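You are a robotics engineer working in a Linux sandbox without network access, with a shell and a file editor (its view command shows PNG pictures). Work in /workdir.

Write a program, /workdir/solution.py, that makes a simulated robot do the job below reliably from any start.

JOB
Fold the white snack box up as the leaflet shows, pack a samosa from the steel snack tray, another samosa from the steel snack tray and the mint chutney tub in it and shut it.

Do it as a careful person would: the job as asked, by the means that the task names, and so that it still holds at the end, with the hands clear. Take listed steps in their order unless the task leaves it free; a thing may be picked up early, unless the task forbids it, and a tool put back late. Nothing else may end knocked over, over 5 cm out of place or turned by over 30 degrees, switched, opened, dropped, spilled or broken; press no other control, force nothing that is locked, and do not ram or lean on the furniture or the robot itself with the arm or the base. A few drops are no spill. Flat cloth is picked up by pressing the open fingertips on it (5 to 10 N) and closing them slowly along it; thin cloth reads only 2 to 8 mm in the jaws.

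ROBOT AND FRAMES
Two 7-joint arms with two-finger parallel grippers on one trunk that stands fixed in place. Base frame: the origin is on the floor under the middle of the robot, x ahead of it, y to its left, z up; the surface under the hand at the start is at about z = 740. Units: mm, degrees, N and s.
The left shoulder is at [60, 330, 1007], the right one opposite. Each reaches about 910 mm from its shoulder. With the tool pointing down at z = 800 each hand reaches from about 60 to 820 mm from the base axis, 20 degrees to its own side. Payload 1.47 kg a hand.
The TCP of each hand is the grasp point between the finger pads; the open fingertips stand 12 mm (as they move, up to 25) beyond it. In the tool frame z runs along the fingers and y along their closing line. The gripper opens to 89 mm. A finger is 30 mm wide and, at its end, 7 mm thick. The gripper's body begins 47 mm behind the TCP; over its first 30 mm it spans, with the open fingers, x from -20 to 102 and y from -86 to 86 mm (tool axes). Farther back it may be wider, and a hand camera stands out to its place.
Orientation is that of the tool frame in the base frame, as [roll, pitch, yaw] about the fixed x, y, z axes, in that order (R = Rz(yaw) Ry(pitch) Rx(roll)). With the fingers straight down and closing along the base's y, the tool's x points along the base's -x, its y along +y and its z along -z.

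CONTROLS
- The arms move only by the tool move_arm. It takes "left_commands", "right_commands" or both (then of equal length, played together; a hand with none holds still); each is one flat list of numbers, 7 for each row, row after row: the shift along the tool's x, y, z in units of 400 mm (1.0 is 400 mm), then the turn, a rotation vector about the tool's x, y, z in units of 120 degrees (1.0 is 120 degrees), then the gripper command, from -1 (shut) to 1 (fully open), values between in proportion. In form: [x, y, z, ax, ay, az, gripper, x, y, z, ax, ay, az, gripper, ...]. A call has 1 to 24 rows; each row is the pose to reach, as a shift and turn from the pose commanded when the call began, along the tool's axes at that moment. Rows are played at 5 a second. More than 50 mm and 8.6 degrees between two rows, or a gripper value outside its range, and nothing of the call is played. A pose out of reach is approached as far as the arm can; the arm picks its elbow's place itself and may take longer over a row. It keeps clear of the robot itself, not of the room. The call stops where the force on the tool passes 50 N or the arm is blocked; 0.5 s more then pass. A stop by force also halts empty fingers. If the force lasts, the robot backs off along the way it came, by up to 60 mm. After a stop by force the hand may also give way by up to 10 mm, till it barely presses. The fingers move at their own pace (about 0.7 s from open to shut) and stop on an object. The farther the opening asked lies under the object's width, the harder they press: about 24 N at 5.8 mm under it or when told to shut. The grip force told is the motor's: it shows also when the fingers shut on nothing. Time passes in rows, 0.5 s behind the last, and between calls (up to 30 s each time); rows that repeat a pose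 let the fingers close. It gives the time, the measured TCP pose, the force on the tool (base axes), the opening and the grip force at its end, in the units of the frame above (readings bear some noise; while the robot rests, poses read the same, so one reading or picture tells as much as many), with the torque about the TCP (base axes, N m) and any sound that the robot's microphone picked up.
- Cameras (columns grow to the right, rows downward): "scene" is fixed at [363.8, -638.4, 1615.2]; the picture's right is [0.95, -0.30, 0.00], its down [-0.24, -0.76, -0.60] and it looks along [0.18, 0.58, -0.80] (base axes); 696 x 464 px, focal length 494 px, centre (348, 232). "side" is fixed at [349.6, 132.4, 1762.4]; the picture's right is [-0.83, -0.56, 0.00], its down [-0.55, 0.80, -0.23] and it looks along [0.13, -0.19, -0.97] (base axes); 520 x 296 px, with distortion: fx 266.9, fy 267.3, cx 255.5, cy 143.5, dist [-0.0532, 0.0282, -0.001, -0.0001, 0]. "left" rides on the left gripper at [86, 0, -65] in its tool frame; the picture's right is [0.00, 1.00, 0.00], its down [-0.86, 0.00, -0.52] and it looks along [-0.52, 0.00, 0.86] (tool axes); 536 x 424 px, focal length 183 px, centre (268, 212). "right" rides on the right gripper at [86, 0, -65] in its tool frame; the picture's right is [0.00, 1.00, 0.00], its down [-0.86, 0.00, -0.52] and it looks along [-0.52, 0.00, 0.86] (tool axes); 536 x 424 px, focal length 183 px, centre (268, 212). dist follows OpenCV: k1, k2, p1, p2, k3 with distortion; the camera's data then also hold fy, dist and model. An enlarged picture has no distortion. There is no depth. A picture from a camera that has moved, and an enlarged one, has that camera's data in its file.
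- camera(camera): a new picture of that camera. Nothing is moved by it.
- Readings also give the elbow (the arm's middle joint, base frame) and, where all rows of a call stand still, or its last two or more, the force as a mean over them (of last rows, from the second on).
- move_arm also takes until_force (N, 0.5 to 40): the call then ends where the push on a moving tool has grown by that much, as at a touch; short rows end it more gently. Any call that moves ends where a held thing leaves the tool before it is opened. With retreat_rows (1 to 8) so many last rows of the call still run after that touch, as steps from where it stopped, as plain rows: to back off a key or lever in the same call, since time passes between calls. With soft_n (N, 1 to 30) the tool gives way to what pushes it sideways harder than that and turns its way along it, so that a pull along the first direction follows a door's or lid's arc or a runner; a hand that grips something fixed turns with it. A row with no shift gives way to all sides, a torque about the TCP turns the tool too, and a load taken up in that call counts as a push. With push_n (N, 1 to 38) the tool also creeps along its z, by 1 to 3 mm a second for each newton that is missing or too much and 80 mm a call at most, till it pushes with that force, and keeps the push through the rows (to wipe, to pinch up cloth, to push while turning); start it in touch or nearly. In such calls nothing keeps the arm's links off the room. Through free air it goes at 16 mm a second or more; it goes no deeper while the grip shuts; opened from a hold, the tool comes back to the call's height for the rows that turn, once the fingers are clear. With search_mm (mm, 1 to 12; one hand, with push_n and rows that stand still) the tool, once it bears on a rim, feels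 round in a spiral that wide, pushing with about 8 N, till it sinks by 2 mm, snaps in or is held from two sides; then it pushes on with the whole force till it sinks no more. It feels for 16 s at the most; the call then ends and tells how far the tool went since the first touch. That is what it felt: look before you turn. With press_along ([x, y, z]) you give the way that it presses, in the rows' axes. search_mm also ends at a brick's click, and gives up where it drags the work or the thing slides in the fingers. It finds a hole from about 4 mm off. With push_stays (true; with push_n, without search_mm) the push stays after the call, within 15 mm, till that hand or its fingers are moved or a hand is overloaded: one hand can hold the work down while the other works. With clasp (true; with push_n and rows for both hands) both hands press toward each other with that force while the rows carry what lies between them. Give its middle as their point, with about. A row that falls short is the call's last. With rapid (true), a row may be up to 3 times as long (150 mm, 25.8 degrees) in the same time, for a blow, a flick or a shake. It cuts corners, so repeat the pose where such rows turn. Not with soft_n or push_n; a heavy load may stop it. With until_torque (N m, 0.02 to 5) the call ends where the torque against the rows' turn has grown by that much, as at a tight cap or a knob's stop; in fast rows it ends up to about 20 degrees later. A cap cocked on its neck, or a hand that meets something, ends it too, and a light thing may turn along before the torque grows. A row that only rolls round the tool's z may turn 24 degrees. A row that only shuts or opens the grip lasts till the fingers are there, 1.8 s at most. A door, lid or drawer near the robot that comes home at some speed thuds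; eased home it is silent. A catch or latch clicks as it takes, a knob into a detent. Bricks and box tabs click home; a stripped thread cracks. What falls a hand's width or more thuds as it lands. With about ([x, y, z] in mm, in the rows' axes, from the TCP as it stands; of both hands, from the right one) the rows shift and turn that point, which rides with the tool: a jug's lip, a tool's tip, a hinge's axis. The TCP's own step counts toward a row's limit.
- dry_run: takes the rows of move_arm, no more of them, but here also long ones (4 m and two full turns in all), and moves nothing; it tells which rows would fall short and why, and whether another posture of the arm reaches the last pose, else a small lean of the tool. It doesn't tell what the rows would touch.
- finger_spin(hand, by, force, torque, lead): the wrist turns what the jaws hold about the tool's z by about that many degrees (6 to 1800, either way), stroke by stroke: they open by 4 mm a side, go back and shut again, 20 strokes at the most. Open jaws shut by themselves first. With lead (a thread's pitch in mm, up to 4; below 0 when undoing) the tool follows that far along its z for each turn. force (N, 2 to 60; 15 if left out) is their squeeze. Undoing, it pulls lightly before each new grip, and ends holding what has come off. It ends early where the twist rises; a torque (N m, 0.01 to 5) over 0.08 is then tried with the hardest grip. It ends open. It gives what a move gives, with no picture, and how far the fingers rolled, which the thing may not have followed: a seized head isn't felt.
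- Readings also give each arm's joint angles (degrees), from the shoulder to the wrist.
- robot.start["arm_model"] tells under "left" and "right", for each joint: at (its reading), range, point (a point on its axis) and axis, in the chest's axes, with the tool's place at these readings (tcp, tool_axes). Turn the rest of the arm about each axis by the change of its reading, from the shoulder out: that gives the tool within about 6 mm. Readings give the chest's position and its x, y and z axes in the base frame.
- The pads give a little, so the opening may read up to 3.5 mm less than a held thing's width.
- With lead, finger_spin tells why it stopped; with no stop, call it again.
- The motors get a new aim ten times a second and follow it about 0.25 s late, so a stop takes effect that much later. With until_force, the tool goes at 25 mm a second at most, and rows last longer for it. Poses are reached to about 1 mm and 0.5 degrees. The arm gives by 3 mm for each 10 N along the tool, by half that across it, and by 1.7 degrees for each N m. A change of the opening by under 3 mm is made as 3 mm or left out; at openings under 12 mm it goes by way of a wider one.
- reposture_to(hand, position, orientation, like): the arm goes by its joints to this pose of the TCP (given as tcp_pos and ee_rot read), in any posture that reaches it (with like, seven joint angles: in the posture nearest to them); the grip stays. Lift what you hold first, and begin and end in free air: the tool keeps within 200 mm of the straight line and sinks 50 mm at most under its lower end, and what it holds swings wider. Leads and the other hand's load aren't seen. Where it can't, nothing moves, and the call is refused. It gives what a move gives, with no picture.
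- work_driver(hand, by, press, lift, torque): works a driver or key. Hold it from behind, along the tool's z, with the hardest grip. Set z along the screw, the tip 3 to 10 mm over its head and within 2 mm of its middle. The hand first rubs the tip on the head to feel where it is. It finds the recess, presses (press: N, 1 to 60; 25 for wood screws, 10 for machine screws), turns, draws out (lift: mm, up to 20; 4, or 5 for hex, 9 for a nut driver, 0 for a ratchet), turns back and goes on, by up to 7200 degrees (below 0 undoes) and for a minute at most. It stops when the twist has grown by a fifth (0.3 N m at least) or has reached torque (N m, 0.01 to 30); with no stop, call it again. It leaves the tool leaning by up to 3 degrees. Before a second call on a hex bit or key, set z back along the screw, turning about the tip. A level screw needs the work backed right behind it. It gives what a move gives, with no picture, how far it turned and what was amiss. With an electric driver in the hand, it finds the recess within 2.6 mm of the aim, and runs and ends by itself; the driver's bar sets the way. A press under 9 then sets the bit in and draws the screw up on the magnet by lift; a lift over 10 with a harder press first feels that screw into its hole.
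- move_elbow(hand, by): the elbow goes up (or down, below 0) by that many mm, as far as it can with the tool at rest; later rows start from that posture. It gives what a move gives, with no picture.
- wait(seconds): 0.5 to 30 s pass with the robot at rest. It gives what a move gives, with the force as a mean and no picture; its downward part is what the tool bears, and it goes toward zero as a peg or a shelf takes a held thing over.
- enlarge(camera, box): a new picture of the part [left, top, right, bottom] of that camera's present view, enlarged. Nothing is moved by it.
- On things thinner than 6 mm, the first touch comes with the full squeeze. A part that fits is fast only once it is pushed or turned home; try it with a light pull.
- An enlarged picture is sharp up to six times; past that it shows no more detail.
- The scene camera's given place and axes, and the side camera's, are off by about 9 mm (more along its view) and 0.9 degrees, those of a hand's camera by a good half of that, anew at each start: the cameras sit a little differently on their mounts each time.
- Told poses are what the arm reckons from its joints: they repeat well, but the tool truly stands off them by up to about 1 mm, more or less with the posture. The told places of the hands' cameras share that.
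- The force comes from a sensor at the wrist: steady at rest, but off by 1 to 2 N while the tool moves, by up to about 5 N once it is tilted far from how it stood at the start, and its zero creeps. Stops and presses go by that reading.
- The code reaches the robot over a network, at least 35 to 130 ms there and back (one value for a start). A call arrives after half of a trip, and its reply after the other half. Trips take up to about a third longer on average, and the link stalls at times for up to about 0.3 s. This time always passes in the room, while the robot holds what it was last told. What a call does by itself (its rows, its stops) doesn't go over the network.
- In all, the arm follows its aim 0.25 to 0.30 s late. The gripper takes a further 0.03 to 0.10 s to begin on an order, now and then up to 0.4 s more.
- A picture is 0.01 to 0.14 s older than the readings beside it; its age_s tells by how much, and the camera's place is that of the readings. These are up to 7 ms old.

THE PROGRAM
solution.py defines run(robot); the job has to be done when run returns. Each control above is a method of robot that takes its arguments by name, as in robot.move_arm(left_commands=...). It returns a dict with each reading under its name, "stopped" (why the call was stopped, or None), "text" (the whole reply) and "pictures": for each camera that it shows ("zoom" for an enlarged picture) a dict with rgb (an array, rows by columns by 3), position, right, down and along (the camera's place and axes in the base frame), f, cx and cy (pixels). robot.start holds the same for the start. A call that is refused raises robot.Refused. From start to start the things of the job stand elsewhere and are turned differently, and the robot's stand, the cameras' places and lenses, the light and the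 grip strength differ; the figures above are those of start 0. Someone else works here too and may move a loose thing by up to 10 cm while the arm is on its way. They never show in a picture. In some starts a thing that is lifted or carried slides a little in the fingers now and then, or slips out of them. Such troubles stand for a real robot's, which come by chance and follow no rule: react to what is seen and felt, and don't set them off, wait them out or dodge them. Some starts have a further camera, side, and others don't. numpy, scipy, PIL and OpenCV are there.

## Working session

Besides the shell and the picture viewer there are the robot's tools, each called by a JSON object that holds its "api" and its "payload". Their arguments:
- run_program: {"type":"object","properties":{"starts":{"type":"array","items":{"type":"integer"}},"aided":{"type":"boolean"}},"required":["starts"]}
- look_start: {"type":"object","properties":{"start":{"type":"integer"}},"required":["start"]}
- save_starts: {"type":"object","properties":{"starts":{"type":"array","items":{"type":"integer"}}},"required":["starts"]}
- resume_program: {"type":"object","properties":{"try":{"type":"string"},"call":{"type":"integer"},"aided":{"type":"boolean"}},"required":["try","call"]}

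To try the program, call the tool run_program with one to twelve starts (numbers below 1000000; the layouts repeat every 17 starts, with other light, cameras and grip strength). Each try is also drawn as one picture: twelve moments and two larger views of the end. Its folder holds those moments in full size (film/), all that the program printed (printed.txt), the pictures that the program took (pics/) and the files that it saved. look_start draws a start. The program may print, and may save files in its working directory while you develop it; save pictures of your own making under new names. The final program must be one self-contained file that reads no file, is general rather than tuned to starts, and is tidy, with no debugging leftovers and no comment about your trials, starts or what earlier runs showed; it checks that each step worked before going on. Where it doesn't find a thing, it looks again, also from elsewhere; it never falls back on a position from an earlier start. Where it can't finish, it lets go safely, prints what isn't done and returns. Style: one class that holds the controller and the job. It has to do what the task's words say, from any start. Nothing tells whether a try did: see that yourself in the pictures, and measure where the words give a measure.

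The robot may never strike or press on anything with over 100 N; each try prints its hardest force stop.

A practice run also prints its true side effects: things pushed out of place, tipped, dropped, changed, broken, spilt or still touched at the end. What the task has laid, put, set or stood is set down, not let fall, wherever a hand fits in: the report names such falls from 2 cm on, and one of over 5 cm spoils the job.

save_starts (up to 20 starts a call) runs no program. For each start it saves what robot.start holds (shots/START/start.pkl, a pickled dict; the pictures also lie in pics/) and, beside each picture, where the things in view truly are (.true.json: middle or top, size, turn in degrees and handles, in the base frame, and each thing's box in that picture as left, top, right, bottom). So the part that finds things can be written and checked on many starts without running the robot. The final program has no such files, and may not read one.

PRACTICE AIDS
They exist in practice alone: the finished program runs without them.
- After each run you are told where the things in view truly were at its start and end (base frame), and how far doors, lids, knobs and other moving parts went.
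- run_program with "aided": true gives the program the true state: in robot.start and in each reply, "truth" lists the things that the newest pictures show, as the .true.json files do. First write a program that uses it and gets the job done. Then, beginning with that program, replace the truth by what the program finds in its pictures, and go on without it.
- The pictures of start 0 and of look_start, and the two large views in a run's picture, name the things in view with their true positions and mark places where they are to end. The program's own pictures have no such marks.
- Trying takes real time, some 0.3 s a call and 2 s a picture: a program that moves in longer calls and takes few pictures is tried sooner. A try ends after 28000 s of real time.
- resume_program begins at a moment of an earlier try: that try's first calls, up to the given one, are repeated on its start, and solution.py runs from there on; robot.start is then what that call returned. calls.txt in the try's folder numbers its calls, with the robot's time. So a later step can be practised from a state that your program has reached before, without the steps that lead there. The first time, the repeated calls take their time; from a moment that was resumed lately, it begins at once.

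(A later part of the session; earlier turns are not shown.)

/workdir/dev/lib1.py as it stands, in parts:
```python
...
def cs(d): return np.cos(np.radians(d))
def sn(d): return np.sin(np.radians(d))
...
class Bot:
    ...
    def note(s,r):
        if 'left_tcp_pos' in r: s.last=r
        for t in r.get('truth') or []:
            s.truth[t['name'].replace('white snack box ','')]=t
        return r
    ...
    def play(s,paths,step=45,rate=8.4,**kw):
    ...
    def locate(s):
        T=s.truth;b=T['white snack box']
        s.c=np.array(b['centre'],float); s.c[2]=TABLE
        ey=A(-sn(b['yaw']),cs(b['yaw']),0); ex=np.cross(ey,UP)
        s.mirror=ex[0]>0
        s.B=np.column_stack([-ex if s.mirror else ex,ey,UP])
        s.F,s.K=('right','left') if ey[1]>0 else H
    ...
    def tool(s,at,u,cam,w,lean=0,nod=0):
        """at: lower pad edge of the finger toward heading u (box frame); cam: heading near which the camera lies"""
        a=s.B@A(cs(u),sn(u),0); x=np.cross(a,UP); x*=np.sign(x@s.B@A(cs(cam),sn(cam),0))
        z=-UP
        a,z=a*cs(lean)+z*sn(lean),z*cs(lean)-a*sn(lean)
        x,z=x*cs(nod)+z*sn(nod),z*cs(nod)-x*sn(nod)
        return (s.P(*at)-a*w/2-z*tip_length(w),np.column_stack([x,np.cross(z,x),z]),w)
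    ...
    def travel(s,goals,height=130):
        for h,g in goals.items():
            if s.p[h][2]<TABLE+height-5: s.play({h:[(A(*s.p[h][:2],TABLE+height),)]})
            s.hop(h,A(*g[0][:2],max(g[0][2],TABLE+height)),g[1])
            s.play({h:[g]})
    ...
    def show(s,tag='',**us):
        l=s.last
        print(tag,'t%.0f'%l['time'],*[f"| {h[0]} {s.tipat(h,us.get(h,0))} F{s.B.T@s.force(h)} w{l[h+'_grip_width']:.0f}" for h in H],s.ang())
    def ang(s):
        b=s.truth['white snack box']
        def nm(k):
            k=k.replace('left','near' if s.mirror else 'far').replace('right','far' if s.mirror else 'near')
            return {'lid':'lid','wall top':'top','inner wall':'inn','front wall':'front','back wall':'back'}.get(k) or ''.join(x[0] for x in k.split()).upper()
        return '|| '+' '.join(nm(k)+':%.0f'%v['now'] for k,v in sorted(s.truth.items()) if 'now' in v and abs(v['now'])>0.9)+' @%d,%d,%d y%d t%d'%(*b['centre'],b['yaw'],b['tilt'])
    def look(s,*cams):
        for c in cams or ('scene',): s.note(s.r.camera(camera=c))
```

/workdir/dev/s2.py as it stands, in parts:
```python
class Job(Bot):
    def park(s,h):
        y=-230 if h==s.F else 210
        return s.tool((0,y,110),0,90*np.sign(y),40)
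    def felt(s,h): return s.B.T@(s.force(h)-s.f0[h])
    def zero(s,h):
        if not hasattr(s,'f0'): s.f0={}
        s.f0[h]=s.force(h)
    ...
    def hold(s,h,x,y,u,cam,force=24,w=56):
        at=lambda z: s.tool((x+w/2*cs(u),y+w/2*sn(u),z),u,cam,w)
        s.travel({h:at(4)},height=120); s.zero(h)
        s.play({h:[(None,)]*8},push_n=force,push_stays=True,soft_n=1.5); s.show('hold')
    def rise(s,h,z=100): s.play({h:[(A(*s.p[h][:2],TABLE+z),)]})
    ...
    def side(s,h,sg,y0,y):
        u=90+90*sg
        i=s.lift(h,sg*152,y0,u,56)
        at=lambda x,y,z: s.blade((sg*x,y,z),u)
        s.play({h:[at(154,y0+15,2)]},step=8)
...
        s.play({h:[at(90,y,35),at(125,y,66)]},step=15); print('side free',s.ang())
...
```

```bash
cd /workdir; ls; ls dev; cat dev/lib1.py; cat dev/s2.py; cat dev/e10.py; cat dev/mk.sh
```

```text
dev
pics
runs
shots
solution.py
start0
t_geo.py
t_list.py
tile.py
v
arm.json
e1.py
e10.py
e11.py
e2.py
e3.py
e4.py
e5.py
e6.py
e7.py
e8.py
e9.py
lib0.py
lib1.py
mk.sh
ortho.py
outl.py
s1.py
s2.py
topv.py
import numpy as np, json, time
from scipy.spatial.transform import Rotation as Rot
np.set_printoptions(precision=1,suppress=True,linewidth=200)
def A(*a): return np.array(a,float)
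def unit(v): return np.asarray(v,float)/np.linalg.norm(v)
def turn(ax,d): return Rot.from_rotvec(unit(ax)*np.radians(d)).as_matrix()
def cs(d): return np.cos(np.radians(d))
def sn(d): return np.sin(np.radians(d))
def wrap(d): return (d+180)%360-180
def heading(v): return np.degrees(np.arctan2(v[1],v[0]))
UP=A(0,0,1); TABLE=740.
H=('left','right')
SHOULDER={'left':A(60,330,1007),'right':A(60,-330,1007)}
def tip_length(w): return 12+np.sqrt(55**2-(w/2-9)**2)-42.04
from scipy.optimize import least_squares
ARM={'left': {'at': [30.84, -21.34, -18.43, 128.63, -6.97, 71.78, -164.22], 'range': [[-175.0, 175.0], [-116.0, 118.0], [-175.0, 175.0], [-3.0, 181.0], [-175.0, 175.0], [-95.0, 178.0], [-175.0, 175.0]], 'point': [[60.0, 330.0, 0.0], [60.0, 330.0, 0.0], [-31.6, 384.7, 272.9], [16.8, 375.1, 291.0], [355.6, 289.2, 257.4], [355.6, 289.2, 257.4], [428.8, 268.5, 160.4]], 'axis': [[0.0, 0.0, -1.0], [0.5126, 0.8586, 0.0], [0.3125, -0.1865, -0.9314], [0.2335, 0.9655, -0.115], [-0.9144, 0.2583, 0.3118], [0.272, 0.9623, 0.0004], [-0.001, -0.0001, 1.0]], 'slides': [False, False, False, False, False, False, False], 'tcp': [429.0, 268.5, 10.6], 'tool_axes': [[-1.0, 0.0001, -0.001], [0.0001, 1.0, 0.0001], [0.001, 0.0001, -1.0]]}, 'right': {'at': [-58.26, 36.19, 89.62, 106.86, -37.57, 76.3, -138.29], 'range': [[-175.0, 175.0], [-116.0, 118.0], [-175.0, 175.0], [-3.0, 181.0], [-175.0, 175.0], [-95.0, 178.0], [-175.0, 175.0]], 'point': [[60.0, -330.0, 0.0], [60.0, -330.0, 0.0], [151.0, -477.1, 236.5], [195.8, -449.7, 236.3], [486.8, -254.4, 214.6], [486.8, -254.4, 214.6], [543.7, -204.2, 117.5]], 'axis': [[0.0, 0.0, 1.0], [0.8504, 0.5261, 0.0], [0.3106, -0.5021, 0.8071], [-0.419, 0.6899, 0.5904], [0.7264, 0.6448, -0.2379], [-0.6643, 0.7475, -0.0024], [0.0008, -0.0025, -1.0]], 'slides': [False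, False, False, False, False, False, False], 'tcp': [543.8, -204.6, -32.3], 'tool_axes': [[-1.0, 0.0015, -0.0008], [0.0015, 1.0, -0.0025], [0.0008, -0.0025, -1.0]]}}
class Bot:
    def __init__(s,robot):
        s.r=robot; s.last=robot.start; s.truth={}; s.nshort=0
        s.p={};s.R={};s.w={}
        s.note(robot.start)
        if 'left_tcp_pos' not in s.last: s.note(robot.wait(seconds=0.5))
        for h in H:
            s.sync(h); s.w[h]=s.last[h+'_grip_width']; s.w[h]=0 if s.w[h]<6 else 80 if 80<s.w[h]<85.5 else s.w[h]
        s.locate()
    def note(s,r):
        if 'left_tcp_pos' in r: s.last=r
        for t in r.get('truth') or []:
            s.truth[t['name'].replace('white snack box ','')]=t
        return r
    def pos(s,h): return np.array(s.last[h+'_tcp_pos'],float)
    def rot(s,h): return Rot.from_euler('xyz',s.last[h+'_ee_rot'],degrees=True).as_matrix()
    def force(s,h): return np.array(s.last[h+'_force'],float)
    def sync(s,h): s.p[h]=s.pos(h); s.R[h]=s.rot(h)
    def rows(s,paths,step,rate):
        n=max(len(v) for v in paths.values())
        cur={h:(s.p[h],s.R[h],s.w[h]) for h in paths}; out={h:[] for h in paths}
        for i in range(n):
            nxt={}
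            for h,v in paths.items():
                q=list(v[min(i,len(v)-1)])+[None]*3
                nxt[h]=tuple(cur[h][k] if q[k] is None else q[k] for k in range(3))
            rv={h:Rot.from_matrix(cur[h][1].T@nxt[h][1]).as_rotvec() for h in paths}
            m=max(1,*[int(np.ceil(max(np.linalg.norm(nxt[h][0]-cur[h][0])/step,np.degrees(np.linalg.norm(rv[h]))/rate)-1e-6)) for h in paths])
            for h in paths:
                for f in np.arange(1,m+1)/m:
                    out[h].append((cur[h][0]+(nxt[h][0]-cur[h][0])*f,cur[h][1]@Rot.from_rotvec(rv[h]*f).as_matrix(),cur[h][2]+(nxt[h][2]-cur[h][2])*f))
            cur=nxt
        return out
    def enc(s,h,rows):
        o=[]
        for p,R,w in rows:
            o+=[*(s.R[h].T@(p-s.p[h])/400),*(np.degrees(Rot.from_matrix(s.R[h].T@R).as_rotvec())/120),np.clip(w/44.5-1,-1,1)]
        return [float(x) for x in o]
    def play(s,paths,step=45,rate=8.4,**kw):
        rows=s.rows(paths,step,rate); n=len(next(iter(rows.values())))
        per=int(np.ceil(n/np.ceil(n/24)))
        for i in range(0,n,per):
            j=min(n,i+per)
            r=s.note(s.r.move_arm(**{h+'_commands':s.enc(h,v[i:j]) for h,v in rows.items()},**kw))
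            for h,v in rows.items(): s.p[h],s.R[h],s.w[h]=v[j-1]
            if r['stopped'] or 'push_n' in kw or 'soft_n' in kw:
                for h in rows: s.sync(h)
            for h in rows:
                e=np.linalg.norm(s.pos(h)-s.p[h]); a=np.degrees(Rot.from_matrix(s.rot(h).T@s.R[h]).magnitude())
                if e>4+0.6*np.linalg.norm(s.force(h)) or a>3.5:
                    print('SHORT',h,'%.1f mm %.1f deg'%(e,a),s.last[h+'_joint angles'],[l for l in r['text'].split('\n') if 'short' in l or 'reach' in l]); raise SystemExit
            for l in r['text'].split('\n'):
                if 'sound' in l or 'click' in l: print('HEARD',l)
            if r['stopped']:
                if 'left the tool' in r['stopped']:
                    k=i+int(r['stopped'].split('row ')[1].split()[0])-1
                    return s.play({h:v[k:] for h,v in rows.items()},step,rate,**kw)
                if 'until_force' not in kw:
                    print('STOPPED',r['stopped']); s.show(); raise SystemExit
                return r
        return r
    def locate(s):
        T=s.truth;b=T['white snack box']
        s.c=np.array(b['centre'],float); s.c[2]=TABLE
        ey=A(-sn(b['yaw']),cs(b['yaw']),0); ex=np.cross(ey,UP)
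        s.mirror=ex[0]>0
        s.B=np.column_stack([-ex if s.mirror else ex,ey,UP])
        s.F,s.K=('right','left') if ey[1]>0 else H
    def P(s,x,y,z): return s.c+s.B@A(x,y,z)
    def tool(s,at,u,cam,w,lean=0,nod=0):
        """at: lower pad edge of the finger toward heading u (box frame); cam: heading near which the camera lies"""
        a=s.B@A(cs(u),sn(u),0); x=np.cross(a,UP); x*=np.sign(x@s.B@A(cs(cam),sn(cam),0))
        z=-UP
        a,z=a*cs(lean)+z*sn(lean),z*cs(lean)-a*sn(lean)
        x,z=x*cs(nod)+z*sn(nod),z*cs(nod)-x*sn(nod)
        return (s.P(*at)-a*w/2-z*tip_length(w),np.column_stack([x,np.cross(z,x),z]),w)
    def twist(s,h,p,R):
        tilt=Rot.align_vectors([-UP],[R[:,2]])[0].as_matrix()
        return wrap(heading(tilt@R[:,0])-heading(p-SHOULDER[h])),Rot.from_matrix(tilt.T).as_rotvec()
    def route(s,h,goal,height,away=0):
        p0,R0=s.p[h],s.R[h]; p1,R1,w=goal
        a=A(p0[0],p0[1],max(p0[2],TABLE+height)); b=A(p1[0],p1[1],max(p1[2],TABLE+height))
        t0,v0=s.twist(h,p0,R0); t1,v1=s.twist(h,p1,R1)
        j7=s.last[h+'_joint angles'][6]*(1 if h=='left' else -1)
        t0+=360*round((j7-t0)/360)
        off=A(0,away if h=='left' else -away,0)
        out=[(a,R0,None)]
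        def pose(p,f): return (p,Rot.from_rotvec(v0+(v1-v0)*f).as_matrix()@turn(UP,heading(p-SHOULDER[h])+t0+(t1-t0)*f)@np.diag([1.,-1,-1]),w)
        if away: out.append(pose(a+off,0))
        out+=[pose(a+off+(b-a)*f,f) for f in (.25,.5,.75,1)]
        if away: out.append(pose(b,1))
        return out+[goal]
    def free(s,paths):
        rows=s.rows(paths,4000,720)
        r=s.r.dry_run(**{h+'_commands':s.enc(h,v) for h,v in rows.items()})
        if getattr(s,'verbose',0): print('DRY',{k:v for k,v in r.items() if k!='truth'})
        return 'short' not in r['text']
    def fk(s,h,q):
        m=ARM[h]; R=np.eye(3); t=np.zeros(3)
        for p,a,d in zip(np.array(m['point']),m['axis'],q-np.array(m['at'])):
            Q=turn(a,d); t=t+R@(p-Q@p); R=R@Q
        return R@m['tcp']+t+A(0,0,1007),R@np.array(m['tool_axes']).T
    def ik(s,h,p,R):
        sg=-1 if h=='left' else 1; d=np.linalg.norm((p-SHOULDER[h])[:2])
        j2,j4=np.interp(d,[300,660],[-10,50]),np.interp(d,[300,660],[165,75])
        q0=A(sg*heading(p-SHOULDER[h]),j2,j4,0,180-j2-j4,-sg*s.twist(h,p,R)[0])
        def miss(q):
            pp,RR=s.fk(h,np.insert(q,2,0)); return np.r_[pp-p,Rot.from_matrix(RR.T@R).as_rotvec()*200]
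        return np.insert(least_squares(miss,q0,max_nfev=20).x,2,0)
    def hop(s,h,p,R):
        q=s.ik(h,p,R); t=s.last['time']
        r=s.note(s.r.reposture_to(hand=h,position=[float(v) for v in p],orientation=[float(v) for v in Rot.from_matrix(R).as_euler('xyz',degrees=True)],like=[float(v) for v in q]))
        if getattr(s,'verbose',0): print('hop',q,s.last[h+'_joint angles'],'%.1f s'%(s.last['time']-t),s.pos(h)-p,r['stopped'])
        s.p[h],s.R[h]=p,R
    def travel(s,goals,height=130):
        for h,g in goals.items():
            if s.p[h][2]<TABLE+height-5: s.play({h:[(A(*s.p[h][:2],TABLE+height),)]})
            s.hop(h,A(*g[0][:2],max(g[0][2],TABLE+height)),g[1])
            s.play({h:[g]})
    def tipat(s,h,u):
        R=s.rot(h); w=s.last[h+'_grip_width']; a=R[:,1]*np.sign(R[:,1]@s.B@A(cs(u),sn(u),0))
        return s.B.T@(s.pos(h)+a*w/2+R[:,2]*tip_length(w)-s.c)
    def show(s,tag='',**us):
        l=s.last
        print(tag,'t%.0f'%l['time'],*[f"| {h[0]} {s.tipat(h,us.get(h,0))} F{s.B.T@s.force(h)} w{l[h+'_grip_width']:.0f}" for h in H],s.ang())
    def ang(s):
        b=s.truth['white snack box']
        def nm(k):
            k=k.replace('left','near' if s.mirror else 'far').replace('right','far' if s.mirror else 'near')
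            return {'lid':'lid','wall top':'top','inner wall':'inn','front wall':'front','back wall':'back'}.get(k) or ''.join(x[0] for x in k.split()).upper()
        return '|| '+' '.join(nm(k)+':%.0f'%v['now'] for k,v in sorted(s.truth.items()) if 'now' in v and abs(v['now'])>0.9)+' @%d,%d,%d y%d t%d'%(*b['centre'],b['yaw'],b['tilt'])
    def look(s,*cams):
        for c in cams or ('scene',): s.note(s.r.camera(camera=c))
class Job(Bot):
    def park(s,h):
        y=-230 if h==s.F else 210
        return s.tool((0,y,110),0,90*np.sign(y),40)
    def felt(s,h): return s.B.T@(s.force(h)-s.f0[h])
    def zero(s,h):
        if not hasattr(s,'f0'): s.f0={}
        s.f0[h]=s.force(h)
    def bear(s,h,way,force,give=0.35,most=3,tries=8):
        for i in range(tries):
            miss=force+s.felt(h)@way
            if miss<0.15*force: return True
            s.play({h:[(s.p[h]+s.B@way*np.clip(miss*give,.4,most),)]},step=1.5)
        print('bear failed',s.felt(h)); return False
    def hold(s,h,x,y,u,cam,force=24,w=56):
        at=lambda z: s.tool((x+w/2*cs(u),y+w/2*sn(u),z),u,cam,w)
        s.travel({h:at(4)},height=120); s.zero(h)
        s.play({h:[(None,)]*8},push_n=force,push_stays=True,soft_n=1.5); s.show('hold')
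    def rise(s,h,z=100): s.play({h:[(A(*s.p[h][:2],TABLE+z),)]})
    def blade(s,at,u,w=16,nod=0):
        d=s.B@A(cs(u),sn(u),0); x=d*cs(nod)-UP*sn(nod); z=-UP*cs(nod)-d*sn(nod)
        return (s.P(*at)-15*x-z*tip_length(w),np.column_stack([x,np.cross(z,x),z]),w)
    def lift(s,h,x,y,u,radius,w=16,nod=12):
        """u: push heading"""
        d=A(cs(u),sn(u),0)
        at=lambda i,z: s.blade((x+i*d[0],y+i*d[1],z),u,w,nod)
        where=lambda: s.B.T@(s.pos(h)-at(0,0)[0])
        s.travel({h:at(-5,4)},height=120)
        for attempt in range(8):
            s.zero(h)
            s.play({h:[at(-5,-4)]},step=1,until_force=2.5)
            s.play({h:[(None,)]*7},push_n=5,press_along=[float(v) for v in s.R[h].T@s.B@d]); c=s.felt(h)
            i=where()@d; z=where()[2]
            arc=lambda hs: [at(i+2+radius-np.sqrt(radius**2-v**2)+.03*v,z+v) for v in hs]
            s.play({h:arc([0,5,10,15])},step=1.2); e=s.felt(h)
            print('lift',c,'i%.1f z%.1f'%(i,z),e,s.ang())
            if -e@d>1.0: break
            s.play({h:[at(-5,15),at(-5,4)]})
        else: raise SystemExit
        s.play({h:arc([20,25,29])},step=2); print('30',s.felt(h),s.ang())
        s.play({h:[at(-2,27),at(-4,10)]},step=8)
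        return i
    def side(s,h,sg,y0,y):
        u=90+90*sg
        i=s.lift(h,sg*152,y0,u,56)
        at=lambda x,y,z: s.blade((sg*x,y,z),u)
        s.play({h:[at(154,y0+15,2)]},step=8)
        s.play({h:[at(96-i+.5+56*cs(a),y0+15,56*sn(a)-12) for a in range(15,61,5)]},step=3); print('50',s.felt(h),s.ang())
        s.play({h:[at(110,y,36),at(96,y,33),at(70,y,27)]},step=7); print('side top',s.felt(h),s.ang())
        s.play({h:[at(90,y,35),at(125,y,66)]},step=15); print('side free',s.ang())
    def ear(s,h,sg,sy,cam,pinch=False):
        at=lambda x,y,z=32,w=60: s.tool((sg*x,sy*y,z),90+90*sg,cam,w)
        s.travel({h:at(134,125)},height=120); s.zero(h)
        s.play({h:[at(106+36*cs(90+e),92+36*sn(90+e)) for e in range(0,91,15)]},step=12); print('ear 90',s.felt(h),s.ang())
        if pinch:
            s.play({h:[at(69,80),at(70,65),at(76,50),at(83,36)]},step=10); print('ear 150',s.felt(h),s.ang())
            for w in (45,30,20,12):
                s.play({h:[at(83,34,w=w)]*2},step=10); print('pinch',w,s.felt(h),s.last[h+'_grip_force'],s.ang())
            s.play({h:[at(85,32,w=35),at(85,32,76,w=35)]},step=15); print('ear free',s.ang())
def run(robot):
    b=Job(robot); F,K=b.F,b.K
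    b.travel({K:b.park(K)})
    b.hold(F,0,-50,0,-90); b.look(F); b.locate()
    for sg in (1,-1):
        b.side(K,sg,5,50); b.look(K); b.locate(); b.show('side')
    h=K
    at=lambda x,z: b.blade((-x,50,z),0)
    def a(): return b.truth['left side']['now']
    b.play({h:[at(135,27)]})
    for x,t in ((71,0),(71,3),(71,10),(71,30),(71,30)):
        b.play({h:[at(x,27)]},step=10); top=a(); f=b.felt(h)
        if t: b.note(robot.wait(seconds=t))
        f2=b.felt(h)
        b.play({h:[at(125,27)]},step=6); r=a(); b.note(robot.wait(seconds=2)); print('held',top,t,f,f2,'->',r,a())
#!/bin/bash
cd /workdir/dev; cat "$@" > ../solution.py
```

```bash
cd /workdir; ls v | head -80; ls runs | tail; ls runs/035_start8; cat runs/035_start8/calls.txt | cut -c1-160 | tail -45; cat runs/035_start8/printed.txt; cat shots/8/pics/*scene*.true.json | head -c 6000
```

```text
a.png
b.png
scenes0.png
scenes1.png
scenes2.png
top0.png
top1.png
026_start8
027_start8
028_start8
029_start8
030_start8
031_start8
032_start0
033_start8
034_start8
035_start8
calls.txt
film
film.png
pics
printed.txt
solution.py
7 18.6 s reposture_to
8 19.8 s move_arm
9 21.6 s move_arm
10 23.7 s move_arm
11 27.7 s move_arm
12 30.1 s move_arm
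13 31.7 s move_arm
14 32.9 s move_arm
15 37.6 s move_arm
16 40.6 s move_arm
17 42.4 s move_arm
18 42.5 s camera
19 43.3 s move_arm
20 47.9 s reposture_to
21 49.7 s move_arm
22 51.7 s move_arm
23 53.7 s move_arm
24 57.7 s move_arm
25 60.2 s move_arm
26 61.9 s move_arm
27 63.1 s move_arm
28 67.8 s move_arm
29 70.8 s move_arm
30 73.4 s move_arm
31 73.5 s camera
32 74.5 s move_arm
33 76.5 s move_arm
34 78.9 s move_arm
35 81.5 s wait
36 83.3 s move_arm
37 86.9 s wait
38 89.3 s move_arm
39 91.9 s wait
40 93.7 s move_arm
41 104.3 s wait
42 106.7 s move_arm
43 109.2 s wait
44 111.1 s move_arm
45 141.6 s wait
46 144.1 s move_arm
47 146.6 s wait
48 148.5 s move_arm
49 179.0 s wait
50 181.4 s move_arm
51 184.0 s wait
hold t17 | l [ 27.1 -49.    2.3] F[ 0.8 -1.4 23.4] w58 | r [  0.5 210.2 110.4] F[ 0.1 -0.1  0.1] w40 ||  @408,-139,741 y172 t0
lift [ 4.8 -0.2  1.4] i0.4 z0.4 [ 6.4 -0.5 -0.2] || NS:14 @409,-140,741 y173 t0
30 [9.1 0.5 2.3] || NS:29 @409,-140,741 y173 t0
50 [ 4.1 -0.1  2.4] || NS:57 @410,-140,741 y173 t0
side top [2.  0.4 0.1] || NS:134 @410,-140,741 y173 t0
side free || NS:67 @410,-140,741 y173 t0
side t42 | l [ 28.2 -49.4   1.8] F[-0.4 -0.7 23.6] w58 | r [142.1  55.   65.5] F[ 0.1  0.  -0.1] w16 || NS:67 @410,-140,741 y173 t0
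lift [-4.6 -0.2  0. ] i0.3 z2.0 [-6.3  1.3 -0.3] || FS:17 NS:67 @410,-140,741 y173 t0
30 [-5.9  1.6  1.5] || FS:34 NS:67 @409,-140,741 y173 t0
50 [-3.3  0.2  2.4] || FS:59 NS:67 @409,-140,741 y173 t0
side top [-3.2  1.3  1. ] || FS:138 NS:67 @409,-140,741 y173 t0
side free || FFE:-1 FS:69 NS:67 @409,-140,741 y173 t0
side t73 | l [ 28.3 -49.6   1.7] F[ 0.1 -0.7 23.8] w59 | r [-138.7   40.6   64.7] F[ 0.2 -0.1  0.1] w16 || FFE:-1 FS:69 NS:67 @409,-140,741 y173 t0
held 138.2 0 [-3.3  0.6  1.1] [-3.3  0.6  1.1] -> 72.8 72.7
held 138.1 3 [-3.   0.2  0.9] [-2.1 -1.2  1.6] -> 80.1 80.1
held 137.9 10 [-2.5  0.1  0.7] [-1.8 -0.4  1.4] -> 82.1 82.1
held 137.9 30 [-2.7  0.6  0.7] [-1.4  0.5  1.2] -> 82.4 82.4
held 137.9 30 [-2.5  0.5  0.6] [-1.2  0.5  1.7] -> 82.4 82.4
{"time_s": 0.0, "things": [{"name": "white snack box", "centre": [407.0, -139.0, 741.0], "size": [192.0, 159.0, 2.0], "yaw": 172.0, "tilt": 0, "foot_top_z": [740.0, 742.0], "box": [279, 181, 385, 256]}, {"name": "samosa", "centre": [629.0, 284.0, 754.0], "size": [63.0, 57.0, 21.0], "yaw": -180.0, "tilt": 0, "foot_top_z": [744.0, 765.0], "box": [313, 409, 347, 447]}, {"name": "white snack box inside", "top": [407.0, -140.0, 742.0], "size": [166.0, 126.0], "yaw": 172.0}, {"name": "samosa", "centre": [623.0, 200.0, 754.0], "size": [63.0, 56.0, 21.0], "yaw": -130.0, "tilt": 0, "foot_top_z": [744.0, 765.0], "box": [292, 367, 325, 403]}, {"name": "mint chutney tub", "centre": [605.0, 114.0, 756.0], "size": [51.0, 51.0, 24.0], "yaw": 172.0, "tilt": 0, "foot_top_z": [744.0, 767.0], "box": [282, 325, 309, 353]}, {"name": "white snack box left side", "centre": [530.0, -155.0, 741.0], "moves": "turns", "axis": [-0.13, -0.99, 0.0], "pivot": [502.0, -151.0, 741.0], "now": 0.0, "shut_open": [90.0, 0.0], "box": [255, 202, 299, 262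]}, {"name": "white snack box left back ear", "centre": [516.0, -261.0, 741.0], "handles": [[501.0, -282.0, 741.0]], "moves": "turns", "axis": [-0.99, 0.13, 0.0], "pivot": [520.0, -232.0, 741.0], "now": 0.0, "shut_open": [90.0, 0.0], "box": [251, 184, 278, 208]}, {"name": "white snack box left front ear", "centre": [544.0, -50.0, 741.0], "handles": [[536.0, -26.0, 741.0]], "moves": "turns", "axis": [0.99, -0.13, 0.0], "pivot": [541.0, -79.0, 741.0], "now": -0.0, "shut_open": [90.0, 0.0], "box": [274, 255, 307, 283]}, {"name": "white snack box back wall", "centre": [393.0, -245.0, 741.0], "moves": "turns", "axis": [-0.99, 0.13, 0.0], "pivot": [397.0, -218.0, 741.0], "now": -0.0, "shut_open": [90.0, 0.0], "box": [272, 164, 359, 201]}, {"name": "white snack box left lid wing", "centre": [492.0, -368.0, 741.0], "handles": [[509.0, -384.0, 741.0]], "moves": "turns", "axis": [-0.13, -0.99, 0.0], "pivot": [471.0, -361.0, 741.0], "now": 0.0, "shut_open": [90.0, 0.0], "box": [240, 145, 273, 183]}, {"name": "snack box leaflet", "centre": [807.0, -105.0, 873.0], "size": [420.0, 193.0, 265.0], "yaw": -90.0, "tilt": 0, "foot_top_z": [740.0, 1005.0]}, {"name": "white snack box front wall", "centre": [422.0, -32.0, 741.0], "moves": "turns", "axis": [0.99, -0.13, 0.0], "pivot": [418.0, -60.0, 741.0], "now": -0.0, "shut_open": [90.0, 0.0], "box": [300, 232, 395, 277]}, {"name": "white snack box lid", "centre": [379.0, -348.0, 741.0], "moves": "turns", "axis": [-0.99, 0.13, 0.0], "pivot": [389.0, -273.0, 741.0], "now": 0.0, "shut_open": [90.0, 0.0], "box": [257, 123, 349, 184]}, {"name": "white snack box wall top", "centre": [426.0, -2.0, 741.0], "moves": "turns", "axis": [0.99, -0.13, 0.0], "pivot": [425.0, -4.0, 741.0], "now": -0.0, "shut_open": [90.0, 0.0], "box": [309, 251, 394, 278]},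 {"name": "steel snack tray", "centre": [617.0, 203.0, 746.0], "size": [120.0, 280.0, 12.0], "yaw": 172.0, "tilt": 0, "foot_top_z": [740.0, 752.0], "box": [260, 312, 367, 464]}, {"name": "white snack box inner wall", "centre": [430.0, 28.0, 741.0], "handles": [[432.0, 47.0, 741.0]], "moves": "turns", "axis": [0.99, -0.13, 0.0], "pivot": [426.0, 1.0, 741.0], "now": -0.0, "shut_open": [90.0, 0.0], "box": [310, 253, 403, 299]}]}
```

View /workdir/runs/035_start8/film.png

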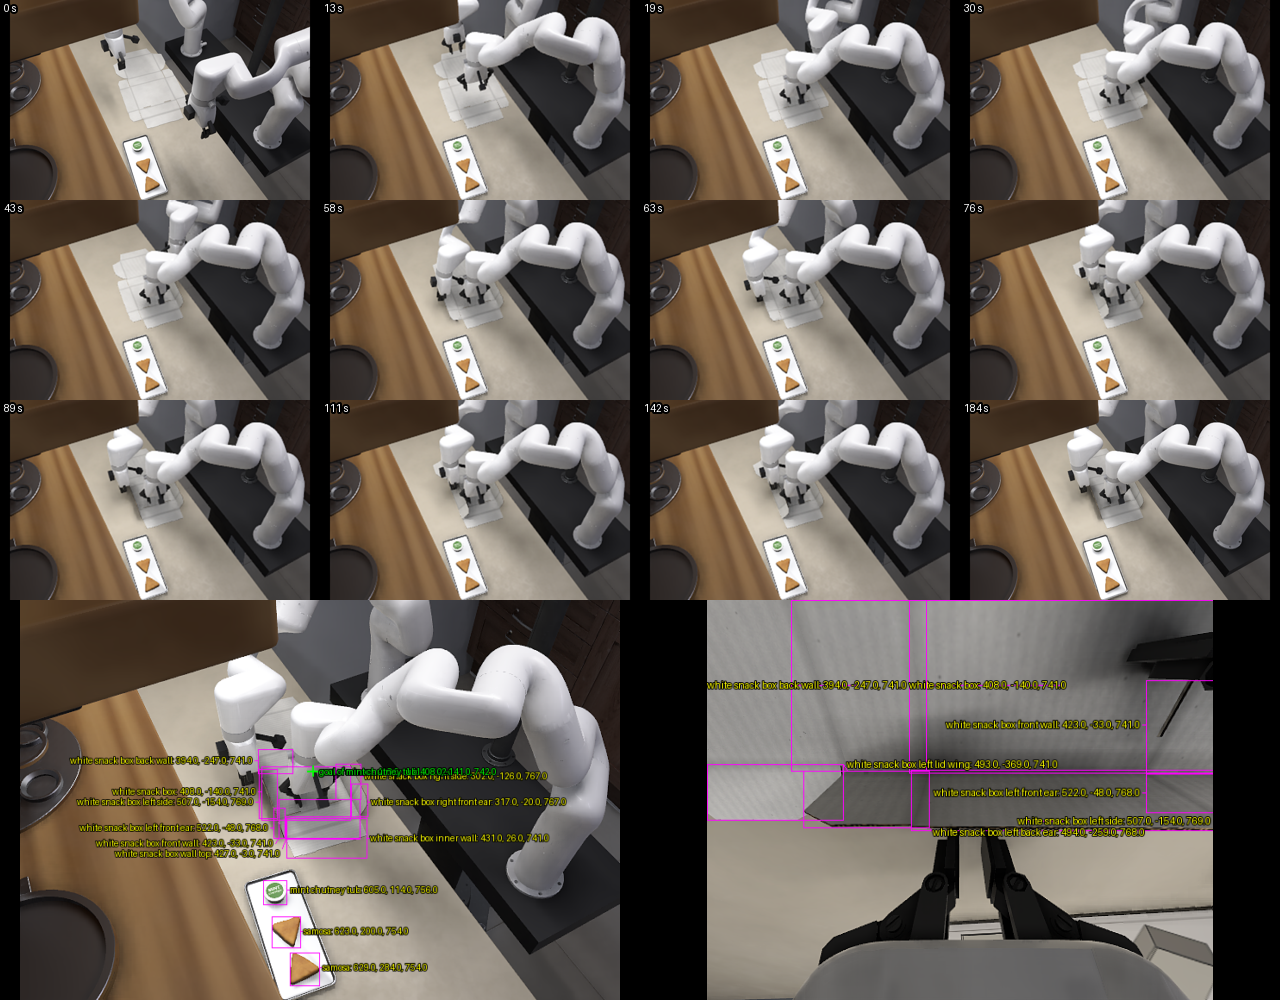

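View /workdir/v/top0.png

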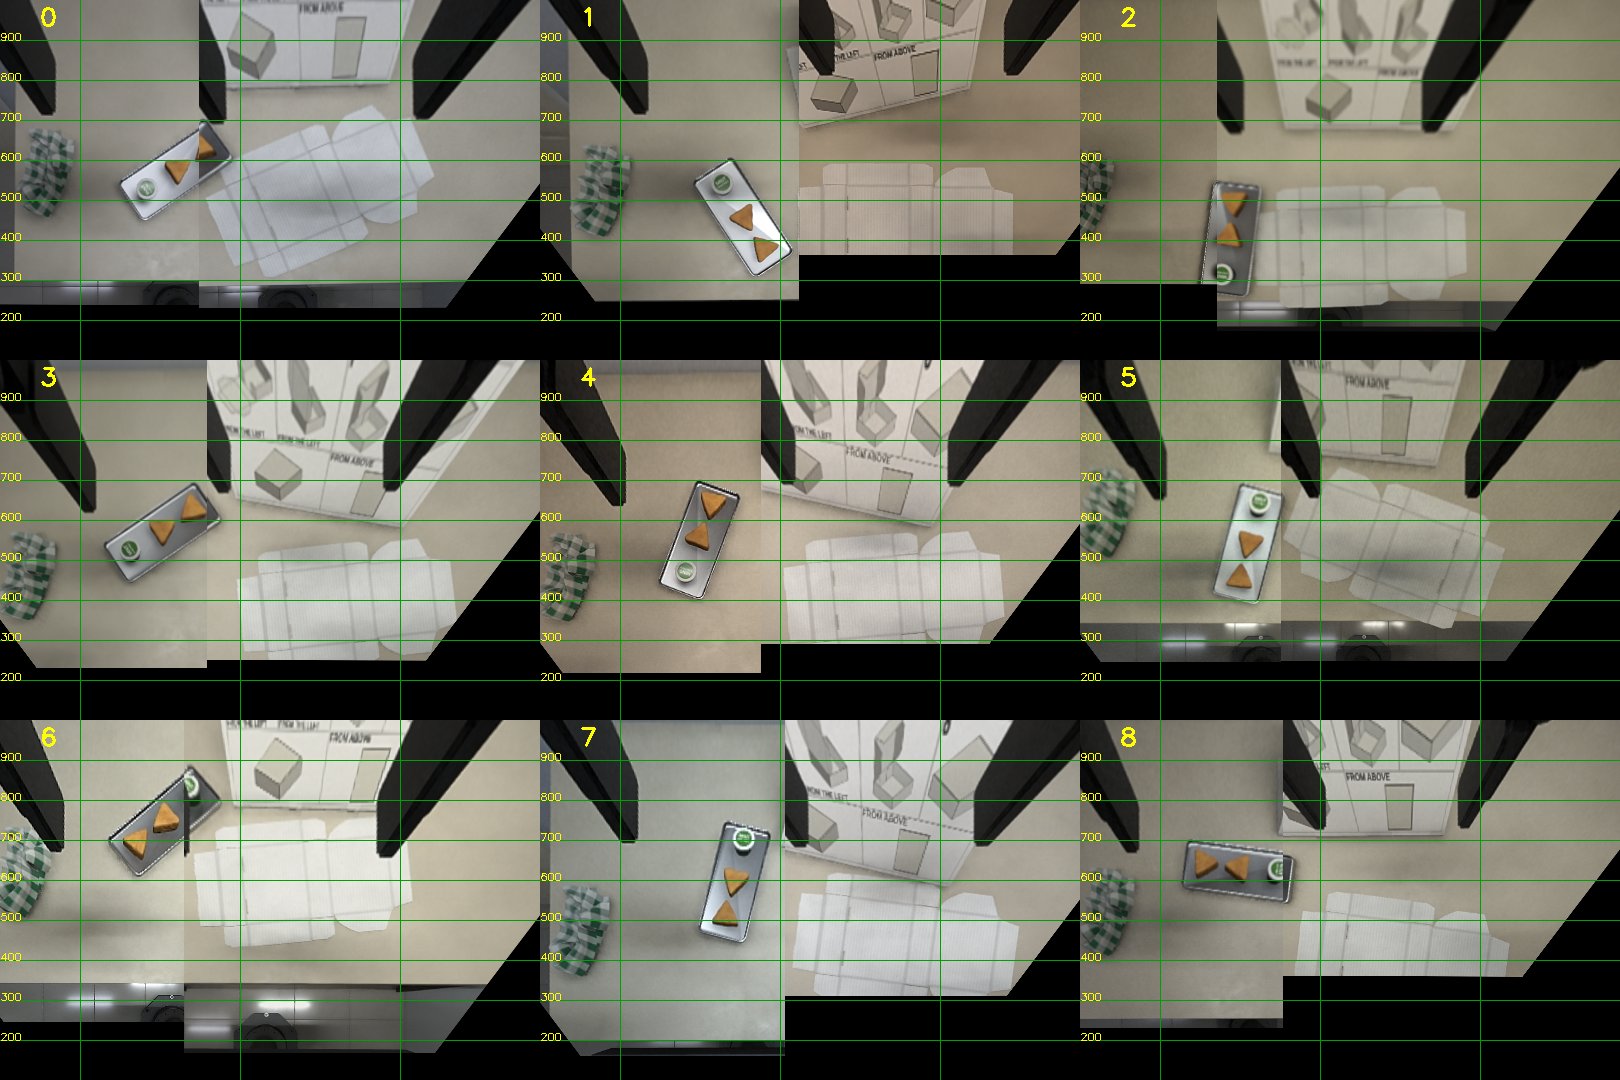

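View /workdir/v/top1.png

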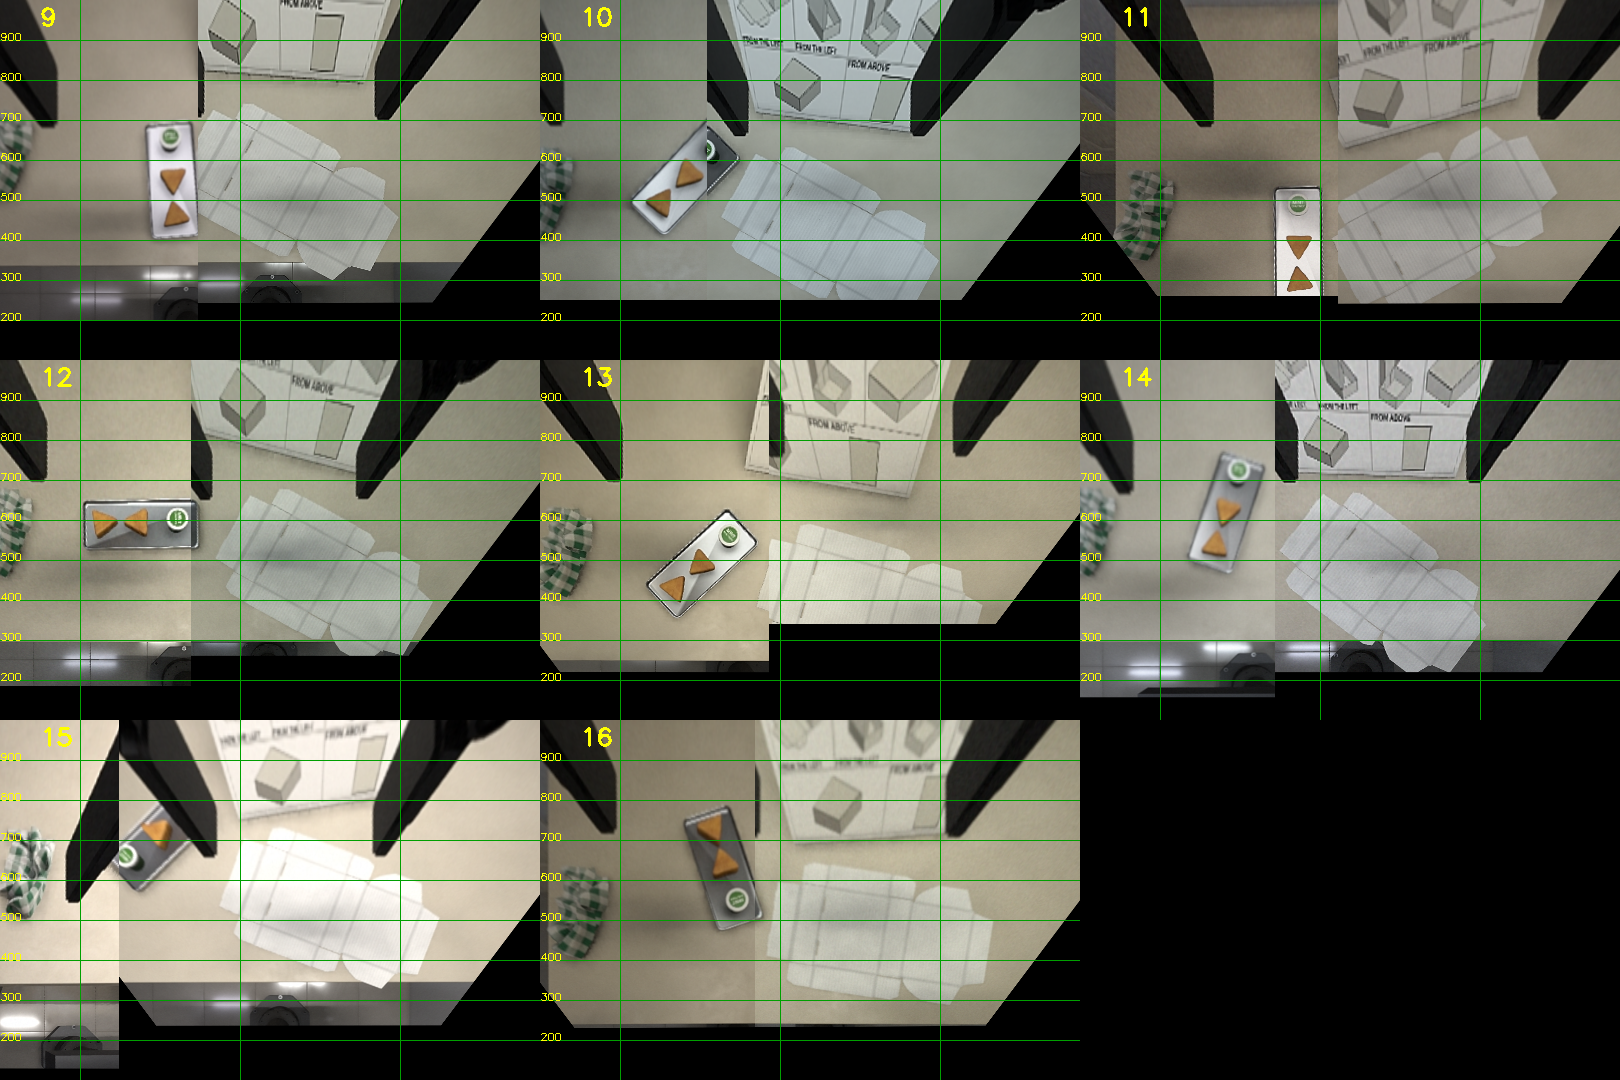

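```bash
cd /workdir/dev; python - <<'E'
s=open('s2.py').read()
s=s.replace("""at(70,y,27)]},step=7); print('side top',s.felt(h),s.ang())""","""at(70,y,27)]},step=7); s.dwell(5); print('side top',s.felt(h),s.ang())""")
i=s.index("    def ear(")
s=s[:i]+'''    def dwell(s,t): s.note(s.r.wait(seconds=t))
    def ear(s,h,sg,sy,xin=72,t=4):
        at=lambda x,y,z=32,w=60: s.tool((sg*x,sy*y,z),90+90*sg,90*sy,w)
        s.travel({h:at(134,125)},height=100); s.zero(h)
        s.play({h:[at(106+36*cs(90+e),92+36*sn(90+e)) for e in range(0,91,15)]+[at(68,80),at(66,65,w=45),at(xin-3,50,w=102-xin),at(xin,38,w=98-xin)]},step=10)
        s.dwell(t); print('ear top',s.felt(h),s.ang())
        s.play({h:[at(xin-3,38,w=110-xin),at(xin-3,38,72,w=110-xin)]},step=15); print('ear free',s.ang())
'''
open('s3.py','w').write(s)
E
cat > e12.py <<'E'
def run(robot):
    b=Job(robot); F,K=b.F,b.K
    b.travel({K:b.park(K)})
    b.hold(F,0,-55,0,-90); b.look(F,'scene'); b.locate()
    for sg in (1,-1):
        b.side(K,sg,5,50); b.look(K); b.locate()
    for sg in (-1,1):
        b.ear(K,sg,1); b.look(K,'scene')
    b.rise(K,130); b.rise(F,130); b.travel({F:b.park(F)}); b.look('scene'); b.locate()
    b.hold(K,0,50,0,90)
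    for sg in (-1,1):
        b.ear(F,sg,-1); b.look(F,'scene')
    b.travel({F:b.park(F)}); b.look(F,'scene'); b.show('end')
E
sh mk.sh lib1.py s3.py e12.py
```

```text
(no output)
```

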